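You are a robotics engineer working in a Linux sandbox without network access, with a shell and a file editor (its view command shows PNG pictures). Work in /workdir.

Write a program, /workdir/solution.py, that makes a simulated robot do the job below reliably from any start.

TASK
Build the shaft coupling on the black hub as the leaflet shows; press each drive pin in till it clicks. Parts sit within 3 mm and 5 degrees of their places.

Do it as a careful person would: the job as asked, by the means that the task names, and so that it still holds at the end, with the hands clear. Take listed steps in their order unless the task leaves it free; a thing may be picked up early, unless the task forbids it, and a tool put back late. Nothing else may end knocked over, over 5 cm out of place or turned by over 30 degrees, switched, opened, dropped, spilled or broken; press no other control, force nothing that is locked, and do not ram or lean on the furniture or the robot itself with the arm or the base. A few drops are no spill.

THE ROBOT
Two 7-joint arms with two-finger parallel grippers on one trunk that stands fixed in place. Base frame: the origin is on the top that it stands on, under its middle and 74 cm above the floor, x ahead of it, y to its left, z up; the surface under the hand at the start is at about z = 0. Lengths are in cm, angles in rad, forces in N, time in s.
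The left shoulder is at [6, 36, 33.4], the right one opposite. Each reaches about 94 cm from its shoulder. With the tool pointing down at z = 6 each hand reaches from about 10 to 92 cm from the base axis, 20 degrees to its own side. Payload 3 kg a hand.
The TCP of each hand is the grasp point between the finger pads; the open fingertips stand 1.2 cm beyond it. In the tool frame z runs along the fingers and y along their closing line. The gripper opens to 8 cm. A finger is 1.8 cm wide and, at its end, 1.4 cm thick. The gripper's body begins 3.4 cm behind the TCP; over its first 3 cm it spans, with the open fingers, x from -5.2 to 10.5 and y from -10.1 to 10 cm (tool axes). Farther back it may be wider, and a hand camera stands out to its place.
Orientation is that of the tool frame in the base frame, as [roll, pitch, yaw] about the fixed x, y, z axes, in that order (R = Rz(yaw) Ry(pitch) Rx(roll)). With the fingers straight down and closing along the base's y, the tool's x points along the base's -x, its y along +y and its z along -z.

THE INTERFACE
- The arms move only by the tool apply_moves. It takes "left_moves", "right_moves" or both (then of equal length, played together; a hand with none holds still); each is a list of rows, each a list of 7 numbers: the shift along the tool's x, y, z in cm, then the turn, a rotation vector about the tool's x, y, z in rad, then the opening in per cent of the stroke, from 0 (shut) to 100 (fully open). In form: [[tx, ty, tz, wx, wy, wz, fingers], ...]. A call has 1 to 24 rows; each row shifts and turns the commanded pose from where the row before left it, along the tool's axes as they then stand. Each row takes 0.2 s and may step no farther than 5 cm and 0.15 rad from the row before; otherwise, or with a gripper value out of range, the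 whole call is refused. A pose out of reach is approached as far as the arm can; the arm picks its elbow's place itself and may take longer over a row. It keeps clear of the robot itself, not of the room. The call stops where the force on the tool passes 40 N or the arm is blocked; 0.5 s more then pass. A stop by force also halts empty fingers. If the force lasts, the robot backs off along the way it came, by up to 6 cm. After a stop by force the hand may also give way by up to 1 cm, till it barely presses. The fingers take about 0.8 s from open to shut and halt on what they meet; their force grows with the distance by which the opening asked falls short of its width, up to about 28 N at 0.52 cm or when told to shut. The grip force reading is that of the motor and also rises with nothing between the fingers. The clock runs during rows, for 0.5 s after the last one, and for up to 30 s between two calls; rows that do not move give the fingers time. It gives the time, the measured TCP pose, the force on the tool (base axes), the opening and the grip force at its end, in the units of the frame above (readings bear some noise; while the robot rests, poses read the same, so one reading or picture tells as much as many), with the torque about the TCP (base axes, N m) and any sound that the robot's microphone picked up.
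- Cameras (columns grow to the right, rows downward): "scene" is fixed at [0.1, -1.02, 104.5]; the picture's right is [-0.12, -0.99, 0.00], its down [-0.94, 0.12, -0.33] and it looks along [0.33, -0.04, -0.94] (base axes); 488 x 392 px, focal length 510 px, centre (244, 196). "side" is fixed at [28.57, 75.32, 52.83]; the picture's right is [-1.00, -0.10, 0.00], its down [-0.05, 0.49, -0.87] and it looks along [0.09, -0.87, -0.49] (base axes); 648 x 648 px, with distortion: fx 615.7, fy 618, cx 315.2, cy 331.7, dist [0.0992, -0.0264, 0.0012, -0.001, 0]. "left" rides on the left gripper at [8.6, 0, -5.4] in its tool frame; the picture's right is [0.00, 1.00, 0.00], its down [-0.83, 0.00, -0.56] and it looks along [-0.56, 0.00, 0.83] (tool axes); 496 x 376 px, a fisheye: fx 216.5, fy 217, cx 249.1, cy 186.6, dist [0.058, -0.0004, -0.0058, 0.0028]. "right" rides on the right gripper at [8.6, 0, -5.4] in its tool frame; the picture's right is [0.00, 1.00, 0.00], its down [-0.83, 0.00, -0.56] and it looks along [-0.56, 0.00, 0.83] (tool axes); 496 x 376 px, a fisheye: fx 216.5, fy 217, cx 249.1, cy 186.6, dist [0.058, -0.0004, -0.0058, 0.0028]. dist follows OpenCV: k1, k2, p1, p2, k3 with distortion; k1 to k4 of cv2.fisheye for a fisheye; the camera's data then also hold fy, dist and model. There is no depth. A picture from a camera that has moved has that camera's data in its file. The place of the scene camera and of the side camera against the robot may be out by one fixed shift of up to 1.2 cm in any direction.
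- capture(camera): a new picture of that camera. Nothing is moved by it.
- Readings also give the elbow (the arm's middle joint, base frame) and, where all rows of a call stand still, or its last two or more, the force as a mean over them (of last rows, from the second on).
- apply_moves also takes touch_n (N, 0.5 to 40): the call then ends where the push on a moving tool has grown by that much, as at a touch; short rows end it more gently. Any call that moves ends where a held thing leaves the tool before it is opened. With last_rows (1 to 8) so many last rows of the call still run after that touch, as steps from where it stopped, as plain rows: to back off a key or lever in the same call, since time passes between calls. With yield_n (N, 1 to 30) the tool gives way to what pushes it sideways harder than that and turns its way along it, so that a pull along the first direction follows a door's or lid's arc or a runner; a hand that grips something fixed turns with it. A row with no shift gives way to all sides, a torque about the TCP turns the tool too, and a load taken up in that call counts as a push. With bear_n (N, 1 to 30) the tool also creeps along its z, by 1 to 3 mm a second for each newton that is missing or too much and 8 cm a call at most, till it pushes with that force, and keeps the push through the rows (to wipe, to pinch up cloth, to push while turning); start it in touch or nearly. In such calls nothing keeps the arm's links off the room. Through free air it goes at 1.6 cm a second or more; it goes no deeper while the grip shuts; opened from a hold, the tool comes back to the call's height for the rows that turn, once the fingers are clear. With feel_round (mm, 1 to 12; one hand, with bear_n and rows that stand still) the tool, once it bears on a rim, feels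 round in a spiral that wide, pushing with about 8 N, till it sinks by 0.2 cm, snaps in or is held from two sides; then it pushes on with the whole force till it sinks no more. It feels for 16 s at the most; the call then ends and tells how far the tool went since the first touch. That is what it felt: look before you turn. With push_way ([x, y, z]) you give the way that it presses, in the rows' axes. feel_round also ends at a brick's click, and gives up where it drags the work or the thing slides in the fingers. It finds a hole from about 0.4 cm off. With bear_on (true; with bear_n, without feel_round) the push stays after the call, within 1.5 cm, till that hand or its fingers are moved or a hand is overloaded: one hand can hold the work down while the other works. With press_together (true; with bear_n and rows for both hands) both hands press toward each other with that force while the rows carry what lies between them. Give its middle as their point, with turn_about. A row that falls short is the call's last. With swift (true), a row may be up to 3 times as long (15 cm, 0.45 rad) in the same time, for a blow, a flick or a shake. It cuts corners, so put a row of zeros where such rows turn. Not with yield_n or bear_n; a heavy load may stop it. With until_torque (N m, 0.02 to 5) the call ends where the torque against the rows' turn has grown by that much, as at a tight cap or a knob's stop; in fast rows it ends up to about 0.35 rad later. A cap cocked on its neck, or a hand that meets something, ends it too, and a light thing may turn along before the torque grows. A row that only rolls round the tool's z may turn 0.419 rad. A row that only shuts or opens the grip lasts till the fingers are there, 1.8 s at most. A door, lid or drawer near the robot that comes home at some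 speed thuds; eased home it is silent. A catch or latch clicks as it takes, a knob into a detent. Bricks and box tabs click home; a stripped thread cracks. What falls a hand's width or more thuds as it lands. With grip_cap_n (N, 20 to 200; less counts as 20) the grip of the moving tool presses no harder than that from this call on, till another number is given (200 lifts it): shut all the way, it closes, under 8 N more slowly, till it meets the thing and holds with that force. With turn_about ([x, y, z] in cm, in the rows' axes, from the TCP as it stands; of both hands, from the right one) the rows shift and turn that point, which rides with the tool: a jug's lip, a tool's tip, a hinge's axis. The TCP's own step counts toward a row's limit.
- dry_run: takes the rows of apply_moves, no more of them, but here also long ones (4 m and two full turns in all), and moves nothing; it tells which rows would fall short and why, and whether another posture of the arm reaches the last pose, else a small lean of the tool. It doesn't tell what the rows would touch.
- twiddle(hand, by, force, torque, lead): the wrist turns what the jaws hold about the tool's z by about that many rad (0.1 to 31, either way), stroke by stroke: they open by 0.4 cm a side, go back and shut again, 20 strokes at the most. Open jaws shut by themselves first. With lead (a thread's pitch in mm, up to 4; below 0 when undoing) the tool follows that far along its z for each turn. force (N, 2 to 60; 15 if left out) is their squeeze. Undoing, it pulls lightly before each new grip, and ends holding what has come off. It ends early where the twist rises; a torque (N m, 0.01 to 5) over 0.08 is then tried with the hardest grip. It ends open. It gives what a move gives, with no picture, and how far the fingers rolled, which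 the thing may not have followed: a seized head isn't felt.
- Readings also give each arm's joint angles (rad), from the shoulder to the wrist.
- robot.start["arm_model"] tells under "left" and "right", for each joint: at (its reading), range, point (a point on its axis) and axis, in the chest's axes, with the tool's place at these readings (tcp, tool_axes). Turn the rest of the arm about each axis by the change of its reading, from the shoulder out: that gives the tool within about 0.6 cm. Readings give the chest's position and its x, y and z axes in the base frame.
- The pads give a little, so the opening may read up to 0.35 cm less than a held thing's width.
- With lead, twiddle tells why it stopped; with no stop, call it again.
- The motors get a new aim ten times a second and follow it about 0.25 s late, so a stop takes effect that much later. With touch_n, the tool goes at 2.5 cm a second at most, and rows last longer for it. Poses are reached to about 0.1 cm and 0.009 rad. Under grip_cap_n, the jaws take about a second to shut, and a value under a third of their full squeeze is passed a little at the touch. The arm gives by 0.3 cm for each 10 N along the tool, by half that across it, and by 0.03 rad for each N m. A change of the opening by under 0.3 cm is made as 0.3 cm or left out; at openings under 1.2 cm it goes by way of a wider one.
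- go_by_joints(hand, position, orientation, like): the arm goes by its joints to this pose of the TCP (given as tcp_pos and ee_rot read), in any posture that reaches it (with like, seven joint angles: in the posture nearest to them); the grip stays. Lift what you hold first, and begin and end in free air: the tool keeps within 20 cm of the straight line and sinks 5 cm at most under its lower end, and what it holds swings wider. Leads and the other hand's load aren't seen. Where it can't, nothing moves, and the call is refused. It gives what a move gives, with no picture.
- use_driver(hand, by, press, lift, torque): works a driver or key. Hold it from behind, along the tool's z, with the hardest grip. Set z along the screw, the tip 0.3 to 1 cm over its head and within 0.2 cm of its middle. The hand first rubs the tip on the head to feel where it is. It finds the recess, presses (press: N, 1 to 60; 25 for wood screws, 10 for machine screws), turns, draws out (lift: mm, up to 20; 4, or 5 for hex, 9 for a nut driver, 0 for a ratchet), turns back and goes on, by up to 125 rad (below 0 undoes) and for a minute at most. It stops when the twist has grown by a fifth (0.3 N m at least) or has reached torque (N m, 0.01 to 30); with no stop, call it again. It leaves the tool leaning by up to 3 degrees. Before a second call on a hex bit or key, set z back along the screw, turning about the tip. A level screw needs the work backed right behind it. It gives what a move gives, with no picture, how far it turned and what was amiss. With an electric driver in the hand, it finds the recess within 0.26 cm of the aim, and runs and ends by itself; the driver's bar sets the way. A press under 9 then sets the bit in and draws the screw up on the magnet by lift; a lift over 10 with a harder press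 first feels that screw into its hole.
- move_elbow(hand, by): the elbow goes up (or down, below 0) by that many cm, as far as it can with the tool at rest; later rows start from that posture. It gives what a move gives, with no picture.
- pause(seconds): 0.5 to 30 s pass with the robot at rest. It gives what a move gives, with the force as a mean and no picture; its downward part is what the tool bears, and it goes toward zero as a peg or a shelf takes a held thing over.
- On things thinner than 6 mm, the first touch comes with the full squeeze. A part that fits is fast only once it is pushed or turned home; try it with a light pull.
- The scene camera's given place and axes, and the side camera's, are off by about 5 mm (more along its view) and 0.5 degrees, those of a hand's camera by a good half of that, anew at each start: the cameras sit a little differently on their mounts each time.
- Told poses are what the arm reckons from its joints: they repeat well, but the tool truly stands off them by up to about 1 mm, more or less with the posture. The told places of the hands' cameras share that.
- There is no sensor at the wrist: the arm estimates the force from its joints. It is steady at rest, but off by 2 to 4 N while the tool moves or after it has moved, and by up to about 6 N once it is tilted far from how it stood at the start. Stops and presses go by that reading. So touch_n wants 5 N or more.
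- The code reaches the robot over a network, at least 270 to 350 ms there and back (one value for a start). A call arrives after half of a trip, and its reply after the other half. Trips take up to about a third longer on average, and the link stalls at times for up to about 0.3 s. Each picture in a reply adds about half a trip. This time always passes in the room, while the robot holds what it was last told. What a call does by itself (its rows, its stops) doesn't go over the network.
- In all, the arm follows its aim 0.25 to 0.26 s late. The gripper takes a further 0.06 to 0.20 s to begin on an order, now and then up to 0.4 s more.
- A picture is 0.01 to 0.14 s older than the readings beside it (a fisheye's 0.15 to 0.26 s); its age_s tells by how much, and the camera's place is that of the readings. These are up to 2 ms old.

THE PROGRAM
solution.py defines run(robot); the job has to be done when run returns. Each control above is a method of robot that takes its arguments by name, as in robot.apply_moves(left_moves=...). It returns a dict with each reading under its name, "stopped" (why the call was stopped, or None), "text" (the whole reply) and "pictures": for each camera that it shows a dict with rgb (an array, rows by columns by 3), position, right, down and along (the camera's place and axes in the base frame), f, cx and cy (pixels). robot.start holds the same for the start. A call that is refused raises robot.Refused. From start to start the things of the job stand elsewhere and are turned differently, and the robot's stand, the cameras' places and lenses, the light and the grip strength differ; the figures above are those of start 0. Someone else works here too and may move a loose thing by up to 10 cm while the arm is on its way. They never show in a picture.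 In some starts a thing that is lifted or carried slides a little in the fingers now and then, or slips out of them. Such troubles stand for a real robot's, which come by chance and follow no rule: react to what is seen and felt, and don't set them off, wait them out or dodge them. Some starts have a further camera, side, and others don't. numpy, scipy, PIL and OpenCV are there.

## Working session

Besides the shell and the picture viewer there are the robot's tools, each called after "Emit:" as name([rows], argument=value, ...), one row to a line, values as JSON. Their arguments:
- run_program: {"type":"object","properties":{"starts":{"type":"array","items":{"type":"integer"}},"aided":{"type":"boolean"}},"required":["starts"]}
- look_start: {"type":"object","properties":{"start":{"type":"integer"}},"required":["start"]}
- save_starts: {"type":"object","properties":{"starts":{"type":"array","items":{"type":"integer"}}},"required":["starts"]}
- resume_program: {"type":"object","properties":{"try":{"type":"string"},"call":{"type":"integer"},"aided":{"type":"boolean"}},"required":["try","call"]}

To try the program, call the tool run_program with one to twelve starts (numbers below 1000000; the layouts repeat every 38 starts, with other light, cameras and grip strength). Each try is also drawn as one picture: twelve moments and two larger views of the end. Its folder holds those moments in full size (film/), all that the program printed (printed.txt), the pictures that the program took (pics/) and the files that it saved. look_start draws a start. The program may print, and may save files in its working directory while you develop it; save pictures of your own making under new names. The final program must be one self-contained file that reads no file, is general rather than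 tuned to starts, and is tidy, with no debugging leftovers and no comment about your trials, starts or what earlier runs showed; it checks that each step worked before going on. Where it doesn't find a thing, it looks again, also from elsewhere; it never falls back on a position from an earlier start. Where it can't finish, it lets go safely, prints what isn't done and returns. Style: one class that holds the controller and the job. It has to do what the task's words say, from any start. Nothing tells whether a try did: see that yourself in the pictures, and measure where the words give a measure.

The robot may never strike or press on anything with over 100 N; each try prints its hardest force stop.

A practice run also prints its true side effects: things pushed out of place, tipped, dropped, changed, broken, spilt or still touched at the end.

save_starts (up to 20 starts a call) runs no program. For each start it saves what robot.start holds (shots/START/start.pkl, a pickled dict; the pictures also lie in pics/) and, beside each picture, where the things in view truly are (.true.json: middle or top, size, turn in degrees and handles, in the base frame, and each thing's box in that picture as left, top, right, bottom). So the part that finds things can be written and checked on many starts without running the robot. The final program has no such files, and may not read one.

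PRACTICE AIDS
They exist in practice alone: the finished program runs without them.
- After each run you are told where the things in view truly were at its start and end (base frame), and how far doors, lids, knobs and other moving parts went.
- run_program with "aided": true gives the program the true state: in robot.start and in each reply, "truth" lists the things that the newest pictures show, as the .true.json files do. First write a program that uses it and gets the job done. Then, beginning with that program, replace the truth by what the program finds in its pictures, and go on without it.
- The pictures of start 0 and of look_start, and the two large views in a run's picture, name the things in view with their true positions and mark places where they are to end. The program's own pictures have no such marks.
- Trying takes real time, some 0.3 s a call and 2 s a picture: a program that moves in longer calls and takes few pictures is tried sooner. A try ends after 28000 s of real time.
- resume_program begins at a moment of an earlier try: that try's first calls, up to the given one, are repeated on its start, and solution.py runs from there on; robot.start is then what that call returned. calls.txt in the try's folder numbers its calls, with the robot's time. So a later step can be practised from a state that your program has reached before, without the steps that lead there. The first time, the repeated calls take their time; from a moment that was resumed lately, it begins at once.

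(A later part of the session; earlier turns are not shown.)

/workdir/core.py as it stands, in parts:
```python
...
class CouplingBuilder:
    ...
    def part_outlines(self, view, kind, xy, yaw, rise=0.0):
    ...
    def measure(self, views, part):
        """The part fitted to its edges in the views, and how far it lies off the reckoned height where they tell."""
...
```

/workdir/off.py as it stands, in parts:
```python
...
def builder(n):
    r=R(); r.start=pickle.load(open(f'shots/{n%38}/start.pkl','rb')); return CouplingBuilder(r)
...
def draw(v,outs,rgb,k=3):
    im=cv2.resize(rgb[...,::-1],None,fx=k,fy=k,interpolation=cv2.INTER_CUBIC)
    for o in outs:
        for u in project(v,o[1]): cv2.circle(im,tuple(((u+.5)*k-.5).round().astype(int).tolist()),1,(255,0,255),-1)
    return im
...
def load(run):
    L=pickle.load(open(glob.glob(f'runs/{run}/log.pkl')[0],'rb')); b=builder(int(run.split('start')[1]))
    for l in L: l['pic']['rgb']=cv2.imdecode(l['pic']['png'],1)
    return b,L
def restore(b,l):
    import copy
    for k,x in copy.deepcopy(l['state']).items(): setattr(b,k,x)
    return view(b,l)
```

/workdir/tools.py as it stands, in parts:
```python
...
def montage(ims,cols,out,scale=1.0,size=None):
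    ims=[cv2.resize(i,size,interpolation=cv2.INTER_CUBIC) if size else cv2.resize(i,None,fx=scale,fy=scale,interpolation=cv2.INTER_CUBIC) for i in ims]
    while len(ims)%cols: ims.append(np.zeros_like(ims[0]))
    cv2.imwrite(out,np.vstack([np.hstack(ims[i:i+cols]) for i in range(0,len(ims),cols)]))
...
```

```bash
cd /workdir; cut -c1-210 runs/012_start0/out.txt | sed -n '40,260p' | grep -v "park/travel"
```

```text
33 survey/calibrate/look_at_hub/look_at/look right PIC
     m hub 1 [27.92 -8.62] -0.019 rise 0.18 fit 0.96 ('err', [0.02, -0.02])
34 77.1 survey/calibrate/look_at_hub/look_at/travel/follow r [23.32, -6.45, 13.98] F [0.2, -0.9, -0.8] w 8.0 0.1 [ 1.1 -0.2 -0.   2.9 -0.   0.4 -1.7] 
35 survey/calibrate/look_at_hub/look_at/look right PIC
     m hub 1 [28.04 -8.48] -0.021 rise 0.03 fit 0.88 ('err', [0.14, 0.12])
36 80.6 survey/calibrate/look_at_hub/look_at/travel/follow r [29.46, -3.12, 12.1] F [0.5, -0.9, -2.0] w 8.0 0.0 [ 0.6  0.   0.4  2.7 -0.   0.4 -0.3] 
37 survey/calibrate/look_at_hub/look_at/look right PIC
     m hub 1 [27.9  -8.65] -0.019 rise 0.05 fit 0.81 ('err', [-0.0, -0.05])
38 84.0 survey/calibrate/look_at_hub/look_at/travel/follow r [32.96, -9.14, 14.01] F [1.9, -0.7, -1.3] w 8.0 0.0 [ 0.7 -0.1  0.1  2.8  0.   0.5  0.9] 
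39 survey/calibrate/look_at_hub/look_at/look right PIC
     m hub 1 [27.7  -8.58] -0.019 rise 0.06 fit 0.88 ('err', [-0.2, 0.02])
41 100.7 fit/pick/look_at/travel/follow l [56.33, -3.88, 18.56] F [-0.1, 1.1, 1.2] w 8.0 0.1 [ 0.7  0.4  0.   1.8 -0.   0.9  0.9] 
42 101.9 fit/pick/look_at/travel/follow l [56.31, -3.77, 12.65] F [1.0, -1.1, 1.7] w 8.0 0.1 [ 0.7  0.5  0.   1.9 -0.   0.7  0.9] 
43 fit/pick/look_at/look left PIC
44 104.0 fit/pick/travel/follow l [51.77, -4.94, 7.39] F [0.9, -0.1, 1.0] w 8.0 0.1 [ 0.7  0.6  0.   2.  -0.   0.6  1. ] 
45 fit/pick/look left PIC
     m spacer 1 [51.72 -4.92] 0.0 rise -0.0 fit 0.89 ('err', [0.02, 0.08])
     m spacer 2 [51.75 -4.91] 0.0 rise -0.03 fit 0.88 ('err', [0.05, 0.09])
46 106.3 fit/pick/move l [51.74, -4.92, 4.59] F [0.7, -1.1, 1.4] w 6.09 0.0 
47 108.1 fit/pick/lower/move l [51.77, -4.88, 2.21] F [0.5, -0.2, 0.5] w 6.09 0.0 
48 109.8 fit/pick/lower/move l [51.72, -4.94, 1.38] F [1.1, -0.8, 1.5] w 6.09 0.0 
49 111.5 fit/pick/close_on/set_fingers/move l [51.72, -4.93, 1.38] F [1.2, -0.7, 1.6] w 4.41 27.8 
50 112.9 fit/pick/rise_to/move l [51.71, -4.89, 8.32] F [0.7, 0.0, 1.0] w 4.41 27.7 <spacer [ 0.01 -0.01  0.92] 0>
51 114.6 fit/seat/look_at_hub/look_at/travel/follow l [33.07, -7.26, 13.07] F [0.2, -0.5, 1.4] w 4.41 28.3 [ 1.   0.2 -0.   2.4  0.   0.5  1.2] <spacer [-0.02 -0.04  0.87] 0>
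52 fit/seat/look_at_hub/look_at/look left PIC
     m hub 1 [27.93 -8.52] -0.023 rise 0.0 fit 0.84 ('err', [0.03, 0.08])
53 116.5 fit/seat/travel/follow l [27.84, -8.56, 9.69] F [-0.2, -0.9, 2.2] w 4.41 27.7 [ 1.1  0.3  0.   2.4 -0.   0.4  1.4] <spacer [ 0.05 -0.03  0.89] 0>
54 118.3 fit/seat/lower/move l [27.9, -8.57, 7.54] F [-1.1, -0.6, 1.1] w 4.41 27.7 <spacer [ 0.01 -0.03  0.94] 0>
55 122.0 fit/seat/lower/move l [27.94, -8.55, 5.16] F [-0.2, 0.9, 5.4] w 4.41 28.3 <spacer [ 0.05 -0.04  0.86] 0>
SHORT spacer 6 -0.05 False [ 0.05 -0.03 -0.05]
56 124.0 fit/seat/release/set_fingers/move l [27.94, -8.55, 5.16] F [0.2, -0.1, 1.7] w 5.21 0.0 
57 125.5 fit/seat/rise_to/move l [27.86, -8.46, 10.29] F [-0.2, -1.1, 1.4] w 5.21 0.1 
58 126.8 fit/seat/look_at_hub/look_at/travel/follow l [33.11, -7.26, 13.0] F [-0.4, -1.0, 1.0] w 5.21 0.2 [ 1.   0.2 -0.   2.4  0.   0.5  1.2] 
59 fit/seat/look_at_hub/look_at/look left PIC
     m hub 1 [27.93 -8.52] -0.022 rise -0.02 fit 0.83 ('err', [0.03, 0.08])
60 129.0 fit/pick/look_at/travel/follow l [47.12, -1.58, 9.44] F [-0.7, -0.5, 3.0] w 5.21 0.0 [ 0.7  0.4  0.   2.2 -0.   0.5  0.9] 
61 fit/pick/look_at/look left PIC
62 131.3 fit/pick/travel/follow l [41.43, -2.56, 7.41] F [0.7, -0.3, 2.5] w 5.21 0.0 [ 0.8  0.4 -0.   2.3 -0.   0.4  1. ] 
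63 fit/pick/look left PIC
     m pin 1 [41.76 -2.46] 3.316 rise 0.0 fit 0.61 ('err', [-0.04, 0.04])
     m pin 2 [41.82 -2.45] 3.307 rise 0.13 fit 0.8 ('err', [0.02, 0.05])
64 133.7 fit/pick/move l [41.43, -2.51, 4.64] F [0.6, 0.3, 1.7] w 2.9 0.0 
65 135.5 fit/pick/lower/move l [41.39, -2.53, 2.3] F [0.5, 1.0, 2.4] w 2.9 0.1 
66 137.2 fit/pick/lower/move l [41.39, -2.53, 1.48] F [-0.3, -0.2, 1.8] w 2.9 0.0 
67 138.8 fit/pick/close_on/set_fingers/move l [41.38, -2.52, 1.48] F [-0.5, -0.2, 1.7] w 1.26 28.0 
68 140.3 fit/pick/rise_to/move l [41.36, -2.49, 8.47] F [1.1, -0.5, 0.8] w 1.26 27.9 <ve pin [-0.45  0.02  0.77] 90>
69 143.8 fit/hand_over/travel/follow l [42.03, -15.01, 18.01] F [0.4, 0.2, 0.5] w 1.26 28.0 [ 0.8  0.3  0.2  2.2  0.3  0.4 -0.8] <ve pin [-0.47 -0.    0.72] 70>
70 148.0 fit/hand_over/travel/follow r [43.09, -25.98, 21.34] F [-1.4, -2.7, -2.1] w 8.0 0.0 [-1.3  0.   1.1  2.6  1.1  1.4 -2.6] 
71 149.7 fit/hand_over/move r [42.55, -20.31, 19.27] F [-2.5, -4.3, 0.9] w 2.94 0.1 
72 152.1 fit/hand_over/move r [42.32, -17.64, 18.23] F [-3.8, -3.5, -1.0] w 2.94 0.0 
73 153.6 fit/hand_over/close_on/set_fingers/move r [42.28, -17.6, 18.22] F [-4.0, -4.6, -0.7] w 1.3 27.6 
74 155.3 fit/hand_over/release/set_fingers/move l [42.0, -14.98, 18.0] F [1.4, -0.3, 0.7] w 2.88 0.1 
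75 156.9 fit/hand_over/move l [41.66, -11.9, 26.4] F [0.0, 0.0, 0.3] w 2.88 0.1 
   REFUSED fit/seat/look_at_hub/look_at/travel/follow right [33.3 -8.6 19. ] [ 0.79 -0.24 -0.01  2.75 -0.    0.62  0.81] it found no way there; nothing moved
77 164.2 fit/seat/look_at_hub/look_at/travel/follow/follow r [34.58, -17.06, 12.84] F [-0.3, -1.1, 0.0] w 1.3 28.0 [-0.3 -0.   0.7  2.7  0.6  0.9 -0.9] <ve pin [ 0.06 -0.06  2.11] 31>
78 167.8 fit/seat/look_at_hub/look_at/travel/follow/follow r [33.27, -8.64, 19.05] F [0.9, -0.7, -0.7] w 1.3 28.1 [ 0.8 -0.2  0.   2.7  0.   0.6  0.8] <ve pin [ 0.06 -0.06  2.15] 0>
79 169.3 fit/seat/look_at_hub/look_at/travel/follow r [33.24, -8.6, 13.06] F [0.2, -0.4, -2.6] w 1.3 27.8 [ 0.8 -0.1  0.   2.8  0.   0.4  0.8] <ve pin [ 0.04 -0.    2.06] 0>
80 fit/seat/look_at_hub/look_at/look right PIC
     m hub 1 [27.83 -8.48] -0.025 rise 0.0 fit 0.86 ('err', [-0.07, 0.12])
81 171.3 fit/seat/travel/follow r [32.48, -8.61, 12.59] F [0.1, -0.5, -0.1] w 1.3 28.4 [ 0.8 -0.1  0.   2.8  0.   0.4  0.8] <ve pin [0.07 0.01 2.09] 0>
82 174.0 fit/seat/lower/move r [32.52, -8.59, 8.54] F [-0.3, 0.8, -1.3] w 1.3 28.3 <ve pin [ 0.11 -0.01  2.14] 0>
83 177.8 fit/seat/lower/move r [32.61, -8.62, 6.65] F [1.3, -2.2, 0.5] w 1.3 28.1 heard: snap stopped in row 14 (right hand): the force on the tool changed by as much as was asked; the commanded pose now lies o
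SHORT pin 0 -0.0 True [ 0.12 -0.02 -0.  ]
84 179.6 fit/seat/release/set_fingers/move r [32.53, -8.61, 6.66] F [-0.8, -1.2, -1.6] w 2.02 0.0 
85 180.8 fit/seat/rise_to/move r [32.43, -8.66, 10.32] F [-0.5, -0.9, -1.7] w 2.02 0.0 
86 182.0 fit/seat/look_at_hub/look_at/travel/follow r [33.2, -8.61, 13.07] F [-0.8, 2.2, -2.0] w 2.02 0.0 [ 0.8 -0.1  0.   2.8 -0.   0.4  0.8] 
87 fit/seat/look_at_hub/look_at/look right PIC
     m hub 1 [27.83 -8.48] -0.024 rise -0.03 fit 0.79 ('err', [-0.07, 0.12])
88 187.0 fit/pick/look_at/travel/follow r [40.65, -4.75, 9.45] F [-0.5, -0.2, -0.3] w 2.02 0.1 [ 0.6  0.2  0.1  2.5 -0.1  0.4 -1.5] 
89 fit/pick/look_at/look right PIC
90 189.2 fit/pick/travel/follow r [44.29, -9.43, 7.35] F [0.0, 0.5, -1.4] w 2.02 0.1 [ 0.6  0.3  0.   2.5 -0.   0.3 -1.6] 
91 fit/pick/look right PIC
     m pin 1 [44.15 -9.17] 5.357 rise -0.0 fit 0.66 
     m pin 2 [44.09 -9.11] 5.358 rise 0.15 fit 0.65 
92 191.6 fit/pick/move r [44.32, -9.5, 4.7] F [0.0, -1.0, -0.1] w 2.92 0.0 
93 193.4 fit/pick/lower/move r [44.32, -9.42, 2.26] F [1.3, 0.1, 0.0] w 2.92 0.1 
94 195.1 fit/pick/lower/move r [44.31, -9.39, 1.52] F [1.5, 0.7, 1.6] w 2.92 0.0 
95 196.5 fit/pick/close_on/set_fingers/move r [44.3, -9.38, 1.52] F [1.6, 0.6, 1.6] w 1.26 27.9 
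96 197.9 fit/pick/rise_to/move r [44.28, -9.48, 8.54] F [-0.1, -1.7, -1.9] w 1.26 28.3 
97 200.1 fit/hand_over/travel/follow r [42.01, 15.03, 17.99] F [0.8, -1.6, -2.1] w 1.26 27.6 [ 0.8  0.3  0.2  2.1  0.3  0.4 -0.8] 
98 204.4 fit/hand_over/travel/follow l [43.13, 25.83, 21.29] F [3.5, -0.2, 1.2] w 2.88 0.0 [-1.1  0.   0.9  2.6  1.1  1.4 -2.6] 
99 206.1 fit/hand_over/move l [42.51, 20.29, 19.21] F [4.0, -1.3, 2.0] w 2.88 0.1 
100 208.5 fit/hand_over/move l [42.27, 17.42, 18.14] F [3.9, -1.1, 0.4] w 2.88 0.0 
101 210.0 fit/hand_over/close_on/set_fingers/move l [42.27, 17.44, 18.14] F [4.2, -0.9, 0.2] w 1.3 27.6 
102 211.6 fit/hand_over/release/set_fingers/move r [42.03, 14.99, 17.97] F [0.7, -1.7, -1.2] w 2.88 0.0 
103 213.3 fit/hand_over/move r [41.71, 11.85, 26.51] F [-0.5, -1.8, -0.8] w 2.88 0.0 
   REFUSED fit/seat/look_at_hub/look_at/travel/follow left [32.5 -5.9 13. ] [ 1.13  0.2  -0.12  2.41  0.05  0.53  1.47] it found no way there; nothing moved
105 220.8 fit/seat/look_at_hub/look_at/travel/follow/follow l [36.59, 9.51, 11.55] F [1.2, 0.8, 1.6] w 1.3 28.3 [ 0.1  0.2  0.5  2.5  0.7  0.8 -0.6] 
106 224.7 fit/seat/look_at_hub/look_at/travel/follow/follow l [32.49, -5.91, 13.05] F [0.7, -0.1, 1.5] w 1.3 28.0 [ 1.1  0.2 -0.1  2.4  0.   0.5  1.5] 
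107 fit/seat/look_at_hub/look_at/look left PIC
     m hub 1 [27.93 -8.5 ] -0.022 rise 0.0 fit 0.77 ('err', [0.03, 0.1])
108 226.6 fit/seat/travel/follow l [30.31, -4.56, 12.65] F [1.1, -1.2, 1.8] w 1.3 27.8 [ 1.   0.2  0.   2.5 -0.   0.5  1.5] 
109 229.3 fit/seat/lower/move l [30.35, -4.51, 8.49] F [-0.3, -0.2, 1.5] w 1.3 27.9 
110 232.9 fit/seat/lower/move l [30.46, -4.49, 6.66] F [0.7, 3.3, 14.6] w 1.3 28.4 heard: snap 
SHORT pin 1 0.01 True [0.12 0.03 0.01]
111 235.0 fit/seat/release/set_fingers/move l [30.46, -4.49, 6.65] F [0.3, -0.4, 1.4] w 2.02 0.0 
112 236.3 fit/seat/rise_to/move l [30.32, -4.45, 10.28] F [0.4, -1.0, 0.9] w 2.02 0.0 
113 237.5 fit/seat/look_at_hub/look_at/travel/follow l [32.62, -5.98, 13.05] F [-0.3, -1.3, 2.0] w 2.02 0.2 [ 1.1  0.2 -0.1  2.4  0.   0.5  1.5] 
114 fit/seat/look_at_hub/look_at/look left PIC
     m hub 1 [27.93 -8.55] -0.022 rise -0.02 fit 0.7 ('err', [0.03, 0.05])
115 245.3 fit/pick/look_at/travel/follow l [39.53, -13.99, 9.5] F [1.0, 0.8, 1.1] w 2.02 0.0 [ 1.   0.5  0.   2.  -0.   0.6 -3. ] 
116 fit/pick/look_at/look left PIC
117 247.7 fit/pick/travel/follow l [43.23, -18.23, 7.34] F [0.2, 0.5, 1.0] w 2.02 0.0 [ 0.9  0.7  0.   1.8 -0.   0.7 -3. ] 
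118 fit/pick/look left PIC
     m pin 1 [ 43.07 -18.04] 5.416 rise 0.0 fit 0.56 
     m pin 2 [ 43.02 -17.97] 5.439 rise 0.08 fit 0.66 
119 250.1 fit/pick/move l [43.23, -18.27, 4.65] F [0.5, 0.3, 1.3] w 2.92 0.2 
120 251.9 fit/pick/lower/move l [43.29, -18.3, 2.17] F [-0.5, 0.2, 0.9] w 2.92 0.1 
121 253.8 fit/pick/lower/move l [43.31, -18.26, 1.43] F [0.4, -0.7, 0.5] w 2.92 0.0 
122 255.4 fit/pick/close_on/set_fingers/move l [43.32, -18.26, 1.45] F [0.4, -0.6, 0.7] w 1.28 27.7 
123 257.0 fit/pick/rise_to/move l [43.24, -18.25, 8.45] F [0.6, 0.2, 0.4] w 1.28 27.9 
124 261.0 fit/hand_over/travel/follow l [42.04, -15.03, 17.97] F [1.4, -2.1, 1.0] w 1.28 28.4 [ 0.8  0.3  0.2  2.1  0.3  0.4 -0.8] 
125 265.3 fit/hand_over/travel/follow r [43.08, -25.93, 21.33] F [-2.3, -2.9, -0.8] w 2.88 0.1 [-1.3  0.   1.1  2.6  1.1  1.4 -2.6] 
126 267.0 fit/hand_over/move r [42.55, -20.33, 19.26] F [-1.9, -3.3, 0.0] w 2.88 0.2 
127 269.4 fit/hand_over/move r [42.28, -17.45, 18.19] F [-1.4, -3.4, -0.6] w 2.88 0.0 
128 271.1 fit/hand_over/close_on/set_fingers/move r [42.29, -17.45, 18.19] F [-0.7, -3.3, -0.7] w 1.3 27.8 
129 272.8 fit/hand_over/release/set_fingers/move l [42.04, -15.0, 17.97] F [0.6, -1.0, 1.2] w 2.88 0.1 
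130 274.5 fit/hand_over/move l [41.65, -11.87, 26.43] F [0.8, -0.1, 0.3] w 2.88 0.1 
132 282.6 fit/seat/look_at_hub/look_at/travel/follow r [25.36, -3.88, 19.03] F [-1.0, -0.9, -1.1] w 1.3 28.0 [ 1.  -0.3  0.   2.8  0.   0.6 -1.1] 
133 284.0 fit/seat/look_at_hub/look_at/travel/follow r [25.35, -3.81, 13.01] F [1.2, 0.9, -0.4] w 1.3 27.7 [ 1.  -0.1  0.1  2.8  0.   0.4 -1.1] 
134 fit/seat/look_at_hub/look_at/look right PIC
     m hub 1 [27.84 -8.49] -0.024 rise -0.02 fit 0.74 ('err', [-0.06, 0.11])
135 285.8 fit/seat/travel/follow r [25.64, -4.43, 12.62] F [-0.4, 0.0, -1.5] w 1.3 28.1 [ 1.  -0.1  0.   2.8  0.   0.4 -1.1] 
136 288.5 fit/seat/lower/move r [25.64, -4.41, 8.52] F [-0.7, -0.2, -0.1] w 1.3 28.3 
137 292.4 fit/seat/lower/move r [25.63, -4.35, 6.58] F [-1.0, 0.9, 1.0] w 1.3 27.4 heard: snap stopped in row 14 (right hand): the force on the tool changed by as much as was asked; the commanded pose now lies 
SHORT pin 2 -0.05 True [ 0.02  0.05 -0.05]
138 294.1 fit/seat/release/set_fingers/move r [25.62, -4.43, 6.57] F [-1.6, -0.6, -0.3] w 2.02 0.1 
139 295.4 fit/seat/rise_to/move r [25.55, -4.44, 10.32] F [0.6, -0.5, -0.5] w 2.02 0.0 
140 296.6 fit/seat/look_at_hub/look_at/travel/follow r [25.28, -3.87, 13.02] F [1.0, 0.6, -0.7] w 2.02 0.1 [ 1.  -0.1  0.1  2.8  0.   0.4 -1.1] 
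141 fit/seat/look_at_hub/look_at/look right PIC
     m hub 1 [27.85 -8.49] -0.024 rise -0.04 fit 0.66 ('err', [-0.05, 0.11])
TROUBLE the right arm finds no way to [27. 31.  9.]
TROUBLE the right arm finds no way to [22. 24.  9.]
   REFUSED fit/pick/look_at/travel/follow right [28.7 31.   9.5] [ 1.27  0.78 -0.03  1.53  0.03  0.83  0.03] it found no way there; nothing moved
142 300.3 fit/pick/look_at/travel/follow/follow r [29.61, 15.25, 13.1] F [0.3, -1.8, -0.2] w 2.02 0.1 [ 1.1  0.4  0.1  2.2  0.   0.6 -0.5] 
   REFUSED fit/pick/look_at/travel/follow/follow right [28.7 31.   9.5] [ 1.27  0.78 -0.03  1.53  0.03  0.83  0.03] it found no way there; nothing moved
143 302.2 fit/pick/look_at/travel/follow/follow/follow r [29.89, 23.69, 11.64] F [1.1, -1.5, -0.7] w 2.02 0.1 [ 1.2  0.6  0.   1.9  0.   0.7 -0.2] 
   REFUSED fit/pick/look_at/travel/follow/follow/follow right [28.7 31.   9.5] [ 1.27  0.78 -0.03  1.53  0.03  0.83  0.03] it found no way there; nothing moved
144 305.6 fit/pick/look_at/travel/follow r [37.98, -18.03, 39.99] F [-0.4, -0.8, 0.8] w 2.02 0.0 [ 0.5 -0.6  0.   2.5  0.   1.3  0.5] 
   REFUSED fit/pick/look_at/travel/follow right [28.7 31.   9.5] [ 1.27  0.78 -0.03  1.53  0.03  0.83  0.03] it found no way there; nothing moved
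145 308.3 fit/pick/look_at/travel/follow/follow r [42.45, 8.1, 31.47] F [0.9, -2.0, -0.1] w 2.02 0.1 [0.8 0.1 0.1 2.  0.  1.  0.3] 
   REFUSED fit/pick/look_at/travel/follow/follow right [28.7 31.   9.5] [ 1.27  0.78 -0.03  1.53  0.03  0.83  0.03] it found no way there; nothing moved
146 310.4 fit/pick/look_at/travel/follow/follow/follow r [37.88, 21.14, 21.87] F [-0.3, -0.3, 0.8] w 2.02 0.1 [1.  0.4 0.  1.8 0.  0.9 0.2] 
   REFUSED fit/pick/look_at/travel/follow/follow/follow right [28.7 31.   9.5] [ 1.27  0.78 -0.03  1.53  0.03  0.83  0.03] it found no way there; nothing moved
TROUBLE the right arm finds no way to [29. 31.  9.]
TROUBLE the right arm finds no way to [22. 22.  9.]
   REFUSED fit/pick/look_at/travel/follow right [30.  30.3  9.5] [ 1.25  0.77 -0.03  1.55  0.03  0.82  0.27] it found no way there; nothing moved
147 313.0 fit/pick/look_at/travel/follow/follow r [34.38, 26.29, 15.91] F [1.5, -2.1, 0.4] w 2.02 0.1 [1.1 0.6 0.  1.7 0.  0.9 0.2] 
   REFUSED fit/pick/look_at/travel/follow/follow right [30.  30.3  9.5] [ 1.25  0.77 -0.03  1.55  0.03  0.82  0.27] it found no way there; nothing moved
148 314.5 fit/pick/look_at/travel/follow/follow/follow r [32.27, 28.37, 12.75] F [0.0, -0.1, 0.0] w 2.02 0.0 [ 1.2  0.7 -0.   1.6  0.   0.9  0.2] 
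   REFUSED fit/pick/look_at/travel/follow/follow/follow right [30.  30.3  9.5] [ 1.25  0.77 -0.03  1.55  0.03  0.82  0.27] it found no way there; nothing moved
149 318.1 fit/pick/look_at/travel/follow r [38.04, -18.06, 39.94] F [-0.6, 1.3, -0.2] w 2.02 0.1 [ 0.5 -0.6  0.   2.5  0.   1.3  0.5] 
   REFUSED fit/pick/look_at/travel/follow right [30.  30.3  9.5] [ 1.25  0.77 -0.03  1.55  0.03  0.82  0.27] it found no way there; nothing moved
150 320.8 fit/pick/look_at/travel/follow/follow r [42.81, 7.56, 31.41] F [-1.0, -0.1, -1.2] w 2.02 0.0 [0.8 0.1 0.1 2.  0.  1.1 0.4] 
   REFUSED fit/pick/look_at/travel/follow/follow right [30.  30.3  9.5] [ 1.25  0.77 -0.03  1.55  0.03  0.82  0.27] it found no way there; nothing moved
151 322.7 fit/pick/look_at/travel/follow/follow/follow r [38.65, 20.44, 21.83] F [1.9, -1.7, -1.2] w 2.02 0.0 [ 1.   0.4 -0.   1.8  0.   0.9  0.3] 
   REFUSED fit/pick/look_at/travel/follow/follow/follow right [30.  30.3  9.5] [ 1.25  0.77 -0.03  1.55  0.03  0.82  0.27] it found no way there; nothing moved
TROUBLE the right arm finds no way to [30. 30.  9.]
152 328.8 fit/pick/look_at/travel/follow r [24.77, 20.8, 9.45] F [-0.2, -1.0, -0.7] w 2.02 0.0 [ 1.1  0.5  0.1  2.  -0.1  0.6 -3. ] 
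153 fit/pick/look_at/look right PIC
154 333.1 fit/pick/travel/follow r [26.98, 25.82, 7.38] F [-1.0, 0.0, 0.0] w 2.02 0.1 [ 1.2  0.7  0.1  1.8 -0.1  0.7 -1.2] 
155 fit/pick/look right PIC
     m pin 1 [26.83 26.04] 5.631 rise 0.0 fit 0.66 
     m pin 2 [26.7 26.1] 5.626 rise 0.12 fit 0.65 
156 335.5 fit/pick/move r [27.0, 25.93, 4.66] F [-1.1, 0.5, 0.6] w 2.92 0.0 
157 337.4 fit/pick/lower/move r [27.01, 25.89, 2.24] F [-0.6, 0.9, 0.4] w 2.92 0.1 
158 339.0 fit/pick/lower/move r [26.98, 25.89, 1.47] F [-1.0, -1.4, 0.5] w 2.92 0.0 
159 340.6 fit/pick/close_on/set_fingers/move r [26.98, 25.89, 1.48] F [-0.8, -1.2, 0.8] w 1.28 27.7 
160 342.1 fit/pick/rise_to/move r [27.01, 25.87, 8.52] F [-0.6, -0.4, -2.3] w 1.28 28.0 
161 343.9 fit/hand_over/travel/follow r [41.97, 15.0, 17.96] F [0.2, -2.9, -0.7] w 1.26 27.7 [ 0.8  0.3  0.2  2.1  0.3  0.4 -0.8] 
162 348.2 fit/hand_over/travel/follow l [43.06, 25.87, 21.32] F [4.4, -0.8, 0.4] w 2.88 0.1 [-1.3  0.   1.1  2.6  1.1  1.4 -2.6] 
163 350.1 fit/hand_over/move l [42.51, 20.26, 19.26] F [3.4, -0.5, 1.0] w 2.88 0.1 
164 352.5 fit/hand_over/move l [42.17, 17.39, 18.21] F [4.3, 1.0, 0.6] w 2.88 0.0 
165 354.1 fit/hand_over/close_on/set_fingers/move l [42.21, 17.4, 18.21] F [5.0, 0.6, 1.1] w 1.28 28.5 
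166 355.8 fit/hand_over/release/set_fingers/move r [41.99, 14.97, 17.96] F [-1.7, -3.6, 0.2] w 2.88 0.1 
167 357.5 fit/hand_over/move r [41.67, 11.95, 26.42] F [0.1, 0.1, -2.1] w 2.88 0.0 
169 367.3 fit/seat/look_at_hub/look_at/travel/follow l [22.52, -8.4, 18.99] F [0.8, 0.1, 1.4] w 1.28 28.4 [ 1.2  0.  -0.   2.5  0.   0.7 -2. ] 
170 368.6 fit/seat/look_at_hub/look_at/travel/follow l [22.55, -8.39, 13.1] F [-1.3, -0.6, 0.9] w 1.28 27.7 [ 1.2  0.1 -0.   2.5  0.   0.5 -2. ] 
171 fit/seat/look_at_hub/look_at/look left PIC
     m hub 1 [27.91 -8.5 ] -0.022 rise -0.04 fit 0.7 ('err', [0.01, 0.1])
172 370.4 fit/seat/travel/follow l [23.24, -8.43, 12.54] F [0.3, -0.9, 1.4] w 1.28 28.1 [ 1.2  0.2 -0.   2.5  0.   0.5 -2. ] 
173 373.1 fit/seat/lower/move l [23.22, -8.42, 8.53] F [0.1, -0.4, 1.6] w 1.28 28.0 
174 376.7 fit/seat/lower/move l [23.19, -8.47, 6.9] F [0.0, -0.3, -1.8] w 1.28 28.0 stopped in row 14 (left hand): the force on the tool changed by as much as was asked; the commanded pose now lies on the row's
SHORT pin 3 0.29 False [-0.06 -0.07  0.29]
175 378.1 fit/seat/rise_to/move l [23.21, -8.41, 12.81] F [0.6, -0.9, 0.4] w 1.28 28.1 
TROUBLE the pin does not go home
Traceback (most recent call last):
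  File "solution.py", line 1083, in build
    self.fit(kind, index)
    ~~~~~~~~^^^^^^^^^^^^^
  File "solution.py", line 1062, in fit
    self.seat(self.hand_over(grasp.hand) if kind == "pin" else grasp.hand, index)
    ~~~~~~~~~^^^^^^^^^^^^^^^^^^^^^^^^^^^^^^^^^^^^^^^^^^^^^^^^^^^^^^^^^^^^^^^^^^^^
  File "solution.py", line 1034, in seat
    raise RuntimeError(f"the {load.kind} does not go home")
RuntimeError: the pin does not go home

During handling of the above exception, another exception occurred:

Traceback (most recent call last):
  File "solution.py", line 1146, in run
    try: b.build()
         ~~~~~~~^^
  File "solution.py", line 1087, in build
    self.recover()
    ~~~~~~~~~~~~^^
  File "solution.py", line 1076, in recover
    self.put_down(hand)
    ~~~~~~~~~~~~~^^^^^^
  File "solution.py", line 959, in put_down
    grasp = changed(load.grasp, opening=load.width + 1.0)
  File "solution.py", line 73, in changed
    return Record(**{**vars(record), **changes})
                       ~~~~^^^^^^^^
TypeError: vars() argument must have __dict__ attribute
```

```bash
cd /workdir; cat > t.py <<'EOF'
from off import *
L=pickle.load(open('runs/011_start0/log.pkl','rb'))
import re
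print(collections.Counter(re.sub(r'[-\d.]+','#',l[4])[:260] for l in L).most_common(8))
b=builder(0)
for p,R,q,g,t in sorted(L,key=lambda l:-l[0][1])[:45]:
    print(p.round(),q.round(2)[[0,1,2,3,6]],round(min(g),1),int(np.argmin(g)),'NO' if 'no clear' in t else 'ok',re.findall(r'\(([^)]*)\)',t)[:1])
EOF
python3 t.py; tail -5 runs/011_start0/out.txt | cut -c1-250
```

```text
[('every row is in reach', 157), ('right hand would fall short: row # (row #: the arm would meet the other arm; short by # cm and # rad; no clear posture reaches the last pose from here; it does with the tool turned by [#, #, #] rad about the base axes)', 25), ("right hand would fall short: row # (row #: the arm would meet the robot's body; short by # cm and # rad; no clear posture reaches the last pose from here; it does with the tool turned by [#, #, #] rad about the base axes)", 15), ("right hand would fall short: row # (row #: the arm would meet the robot's body; short by # cm and # rad; another posture of the arm reaches the last pose)", 10), ('right hand would fall short: row # (row #: the arm would meet the other arm; short by # cm and # rad; no clear posture reaches the last pose from here)', 6), ('right hand would fall short: row # (row #: the arm would meet the other arm; short by # cm and # rad; another posture of the arm reaches the last pose)', 5), ('right hand would fall short: row # (row #: joint #, # at its end (# is at the shoulder); short by # cm and # rad; another posture of the arm reaches the last pose)', 2)]
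[27. 42. 14.] [ 1.35  1.24 -0.11  0.58 -2.32] 2.6 6 NO ['row 1: the arm would meet the other arm; short by 9.7 cm and 0.663 rad; no clear posture reaches the last pose from here; it does with the tool turned by [0.471, 0.227, 0.0] rad about the base axes']
[23. 42.  6.] [ 1.38  1.24 -0.07  0.78 -1.66] -0.7 6 NO ['row 1: the arm would meet the other arm; short by 12.1 cm and 0.593 rad; no clear posture reaches the last pose from here; it does with the tool turned by [0.524, -0.07, 0.0] rad about the base axes']
[25. 42. 14.] [ 1.37  1.13 -0.09  0.78 -2.5 ] 0.7 6 NO ['row 1: the arm would meet the other arm; short by 11.1 cm and 0.82 rad; no clear posture reaches the last pose from here; it does with the tool turned by [0.524, -0.052, 0.0] rad about the base axes']
[25. 40.  1.] [ 1.32  1.28  0.01  0.83 -0.09] -0.1 5 NO ["row 1: the arm would meet the robot's body; short by 9.8 cm and 0.087 rad; no clear posture reaches the last pose from here; it does with the tool turned by [0.419, 0.314, 0.0] rad about the base axes"]
[27. 40. 14.] [ 1.32  1.06 -0.03  0.9   0.99] 1.9 6 NO ['row 1: the arm would meet the other arm; short by 11.3 cm and 0.244 rad; no clear posture reaches the last pose from here; it does with the tool turned by [0.506, 0.157, 0.0] rad about the base axes']
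[26. 40.  1.] [ 1.32  1.27 -0.02  0.84 -1.9 ] 2.3 6 ok []
[25. 38.  1.] [ 1.46  1.16 -0.24  1.07  1.53] 0.2 5 NO ["row 1: the arm would meet the robot's body; short by 9.3 cm and 0.332 rad; no clear posture reaches the last pose from here; it does with the tool turned by [0.471, 0.227, 0.0] rad about the base axes"]
[23. 38. 30.] [ 1.35  0.76 -0.02  1.03 -0.21] -1.4 6 NO ['row 1: the arm would meet the other arm; short by 15.9 cm and 0.227 rad; no clear posture reaches the last pose from here; it does with the tool turned by [0.384, 0.367, 0.0] rad about the base axes']
[28. 38.  1.] [ 1.3   1.17 -0.04  1.02 -1.18] 4.5 6 ok []
[27. 38.  1.] [ 1.32  1.16 -0.04  1.06 -2.08] 3.6 6 ok []
[25. 37. 14.] [ 1.34  0.89 -0.03  1.21  0.63] 2.3 6 NO ['row 1: the arm would meet the other arm; short by 9.5 cm and 0.105 rad; no clear posture reaches the last pose from here; it does with the tool turned by [0.209, 0.157, 0.0] rad about the base axes']
[23. 37. 14.] [1.33 0.87 0.02 1.24 0.51] 1.0 6 NO ['row 1: the arm would meet the other arm; short by 9.4 cm and 0.07 rad; no clear posture reaches the last pose from here; it does with the tool turned by [0.524, 0.035, 0.0] rad about the base axes']
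[23. 37. 14.] [ 1.38  0.86 -0.05  1.27  0.45] 0.4 6 NO ['row 1: the arm would meet the other arm; short by 9.6 cm and 0.035 rad; no clear posture reaches the last pose from here; it does with the tool turned by [0.524, 0.052, 0.0] rad about the base axes']
[28. 37.  1.] [1.27 1.13 0.02 1.12 1.47] 2.4 5 ok []
[30. 36. 14.] [ 0.81  1.04  0.73  1.18 -3.35] 5.0 6 ok ['row 1: the arm would meet the other arm; short by 8.1 cm and 0.628 rad; another posture of the arm reaches the last pose']
[24. 36. 30.] [ 1.03  0.72  0.45  1.16 -3.35] 0.1 6 NO ['row 1: the arm would meet the other arm; short by 6.5 cm and 0.506 rad; no clear posture reaches the last pose from here; it does with the tool turned by [0.332, 0.401, 0.0] rad about the base axes']
[22. 35. 14.] [ 1.38  0.78 -0.04  1.4  -2.08] 0.3 6 NO ['row 1: the arm would meet the other arm; short by 7.3 cm and 0.541 rad; no clear posture reaches the last pose from here; it does with the tool turned by [0.244, 0.07, 0.0] rad about the base axes']
[28. 35. 30.] [ 1.28  0.68 -0.01  1.16  0.15] 3.3 6 ok []
[29. 34. 14.] [ 0.95  0.85  0.43  1.36 -3.23] 4.5 6 ok ['row 1: the arm would meet the other arm; short by 8.6 cm and 0.768 rad; another posture of the arm reaches the last pose']
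[27. 34. 30.] [ 1.28  0.62 -0.    1.26 -0.76] 3.7 6 ok []
[26. 33. 14.] [ 1.26  0.73  0.03  1.49 -1.66] 5.3 6 NO ['row 1: the arm would meet the other arm; short by 2.1 cm and 0.14 rad; no clear posture reaches the last pose from here; it does with the tool turned by [0.262, -0.052, 0.0] rad about the base axes']
[27. 32.  1.] [ 1.25  0.95  0.02  1.45 -1.54] 6.6 6 ok []
[28. 32. 30.] [1.25 0.54 0.01 1.39 0.03] 3.5 6 ok []
[21. 31. 30.] [ 1.35  0.45  0.01  1.52 -0.7 ] 0.1 6 NO ['row 1: the arm would meet the other arm; short by 9.3 cm and 0.332 rad; no clear posture reaches the last pose from here']
[28. 31.  1.] [ 1.51  0.96 -0.3   1.5   1.59] 3.0 5 ok []
[26. 31. 14.] [ 1.23  0.68  0.06  1.59 -0.76] 4.3 6 ok ['row 1: the arm would meet the other arm; short by 0.8 cm and 0.035 rad; another posture of the arm reaches the last pose']
[23. 31.  6.] [ 1.31  0.79  0.01  1.61 -2.14] 2.9 5 ok []
[26. 30.  1.] [ 1.31  0.9  -0.04  1.55 -0.94] 3.4 5 ok []
[24. 29. 30.] [ 1.35  0.4  -0.06  1.6  -2.86] 0.7 6 NO ['row 1: the arm would meet the other arm; short by 1.9 cm and 0.227 rad; no clear posture reaches the last pose from here; it does with the tool turned by [-0.052, 0.262, 0.0] rad about the base axes']
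[21. 28. 30.] [ 1.38  0.36 -0.04  1.67 -2.2 ] 0.0 6 NO ['row 1: the arm would meet the other arm; short by 3.1 cm and 0.279 rad; no clear posture reaches the last pose from here; it does with the tool turned by [0.489, 0.209, 0.0] rad about the base axes']
[29. 27.  6.] [1.22 0.75 0.01 1.7  1.35] 3.9 5 ok []
[21. 27. 14.] [ 1.38  0.54 -0.05  1.83  0.27] -1.1 6 NO ['row 1: the arm would meet the other arm; short by 1.2 cm and 0.0 rad; no clear posture reaches the last pose from here; it does with the tool turned by [0.122, 0.227, 0.0] rad about the base axes']
[26. 27.  6.] [1.26 0.72 0.   1.75 0.33] 1.9 5 ok []
[28. 27.  1.] [ 1.26  0.83 -0.03  1.69 -0.88] 6.0 5 ok []
[30. 27.  6.] [ 1.21  0.74  0.    1.72 -0.03] 5.6 5 ok []
[26. 26. 14.] [ 1.23  0.55  0.03  1.8  -0.57] 5.7 6 ok []
[19. 26. 30.] [ 1.38  0.27 -0.02  1.79 -2.32] -1.6 6 NO ['row 1: the arm would meet the other arm; short by 3.1 cm and 0.314 rad; no clear posture reaches the last pose from here']
[20. 25.  6.] [ 1.37  0.64 -0.02  1.9  -1.12] 2.3 5 ok []
[22. 25. 14.] [ 1.71  0.54 -0.43  1.89  1.59] 0.4 6 ok []
[20. 25. 30.] [ 1.24  0.27  0.11  1.8  -2.32] -0.3 6 NO ['row 1: the arm would meet the other arm; short by 2.2 cm and 0.227 rad; no clear posture reaches the last pose from here; it does with the tool turned by [-0.262, 0.454, 0.0] rad about the base axes']
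[28. 25. 14.] [ 1.21  0.54  0.02  1.82 -2.98] 5.9 5 ok ['row 1: the arm would meet the other arm; short by 5.7 cm and 0.82 rad; another posture of the arm reaches the last pose']
[25. 25. 14.] [ 1.32  0.52 -0.06  1.86  1.35] 4.0 6 ok []
[21. 25.  6.] [ 0.82  0.74  0.53  1.87 -3.17] 0.3 5 ok ['row 1: the arm would meet the other arm; short by 4.6 cm and 0.436 rad; another posture of the arm reaches the last pose']
[25. 25. 30.] [ 1.48  0.3  -0.24  1.76  1.59] 3.1 6 NO ['row 1: the arm would meet the other arm; short by 3.8 cm and 0.227 rad; no clear posture reaches the last pose from here; it does with the tool turned by [-0.105, 0.244, 0.0] rad about the base axes']
[22. 25. 30.] [ 0.68  0.34  0.71  1.8  -3.35] 2.9 6 NO ['row 1: the arm would meet the other arm; short by 7.5 cm and 0.803 rad; no clear posture reaches the last pose from here; it does with the tool turned by [0.332, 0.401, 0.0] rad about the base axes']
223  right ['right hand would fall short: row 1 (row 1: the arm would meet the other arm; short by 8.5 cm and 0.07 rad; no clear posture reaches the last pose from here; it does with ']
224  right ['every row is in reach']
225  right ['every row is in reach']
226  right ['right hand would fall short: row 1 (row 1: the arm would meet the other arm; short by 8.6 cm and 0.768 rad; another posture of the arm reaches the last pose)']
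   REFUSED follow right [20. 19. 31.] [1.23 0.45 0.1  1.47 0.   1.78 0.09] it found no way there; nothing moved
```

```bash
cd /workdir; cat > t.py <<'EOF'
from off import *
b,L=load('012_start0'); ims=[]
for l in L:
    if l['n'] in (141,171):
        v=restore(b,l); h=b.measure([v],b.hub); o=b.part_outlines(v,'hub',h.xy,h.yaw,h.rise)
        ims.append(draw(v,o,l['pic']['rgb'],3)[30:900,370:1130])
montage(ims,2,'v/a.png',1.0)
EOF
python3 t.py
```

```text
(no output)
```

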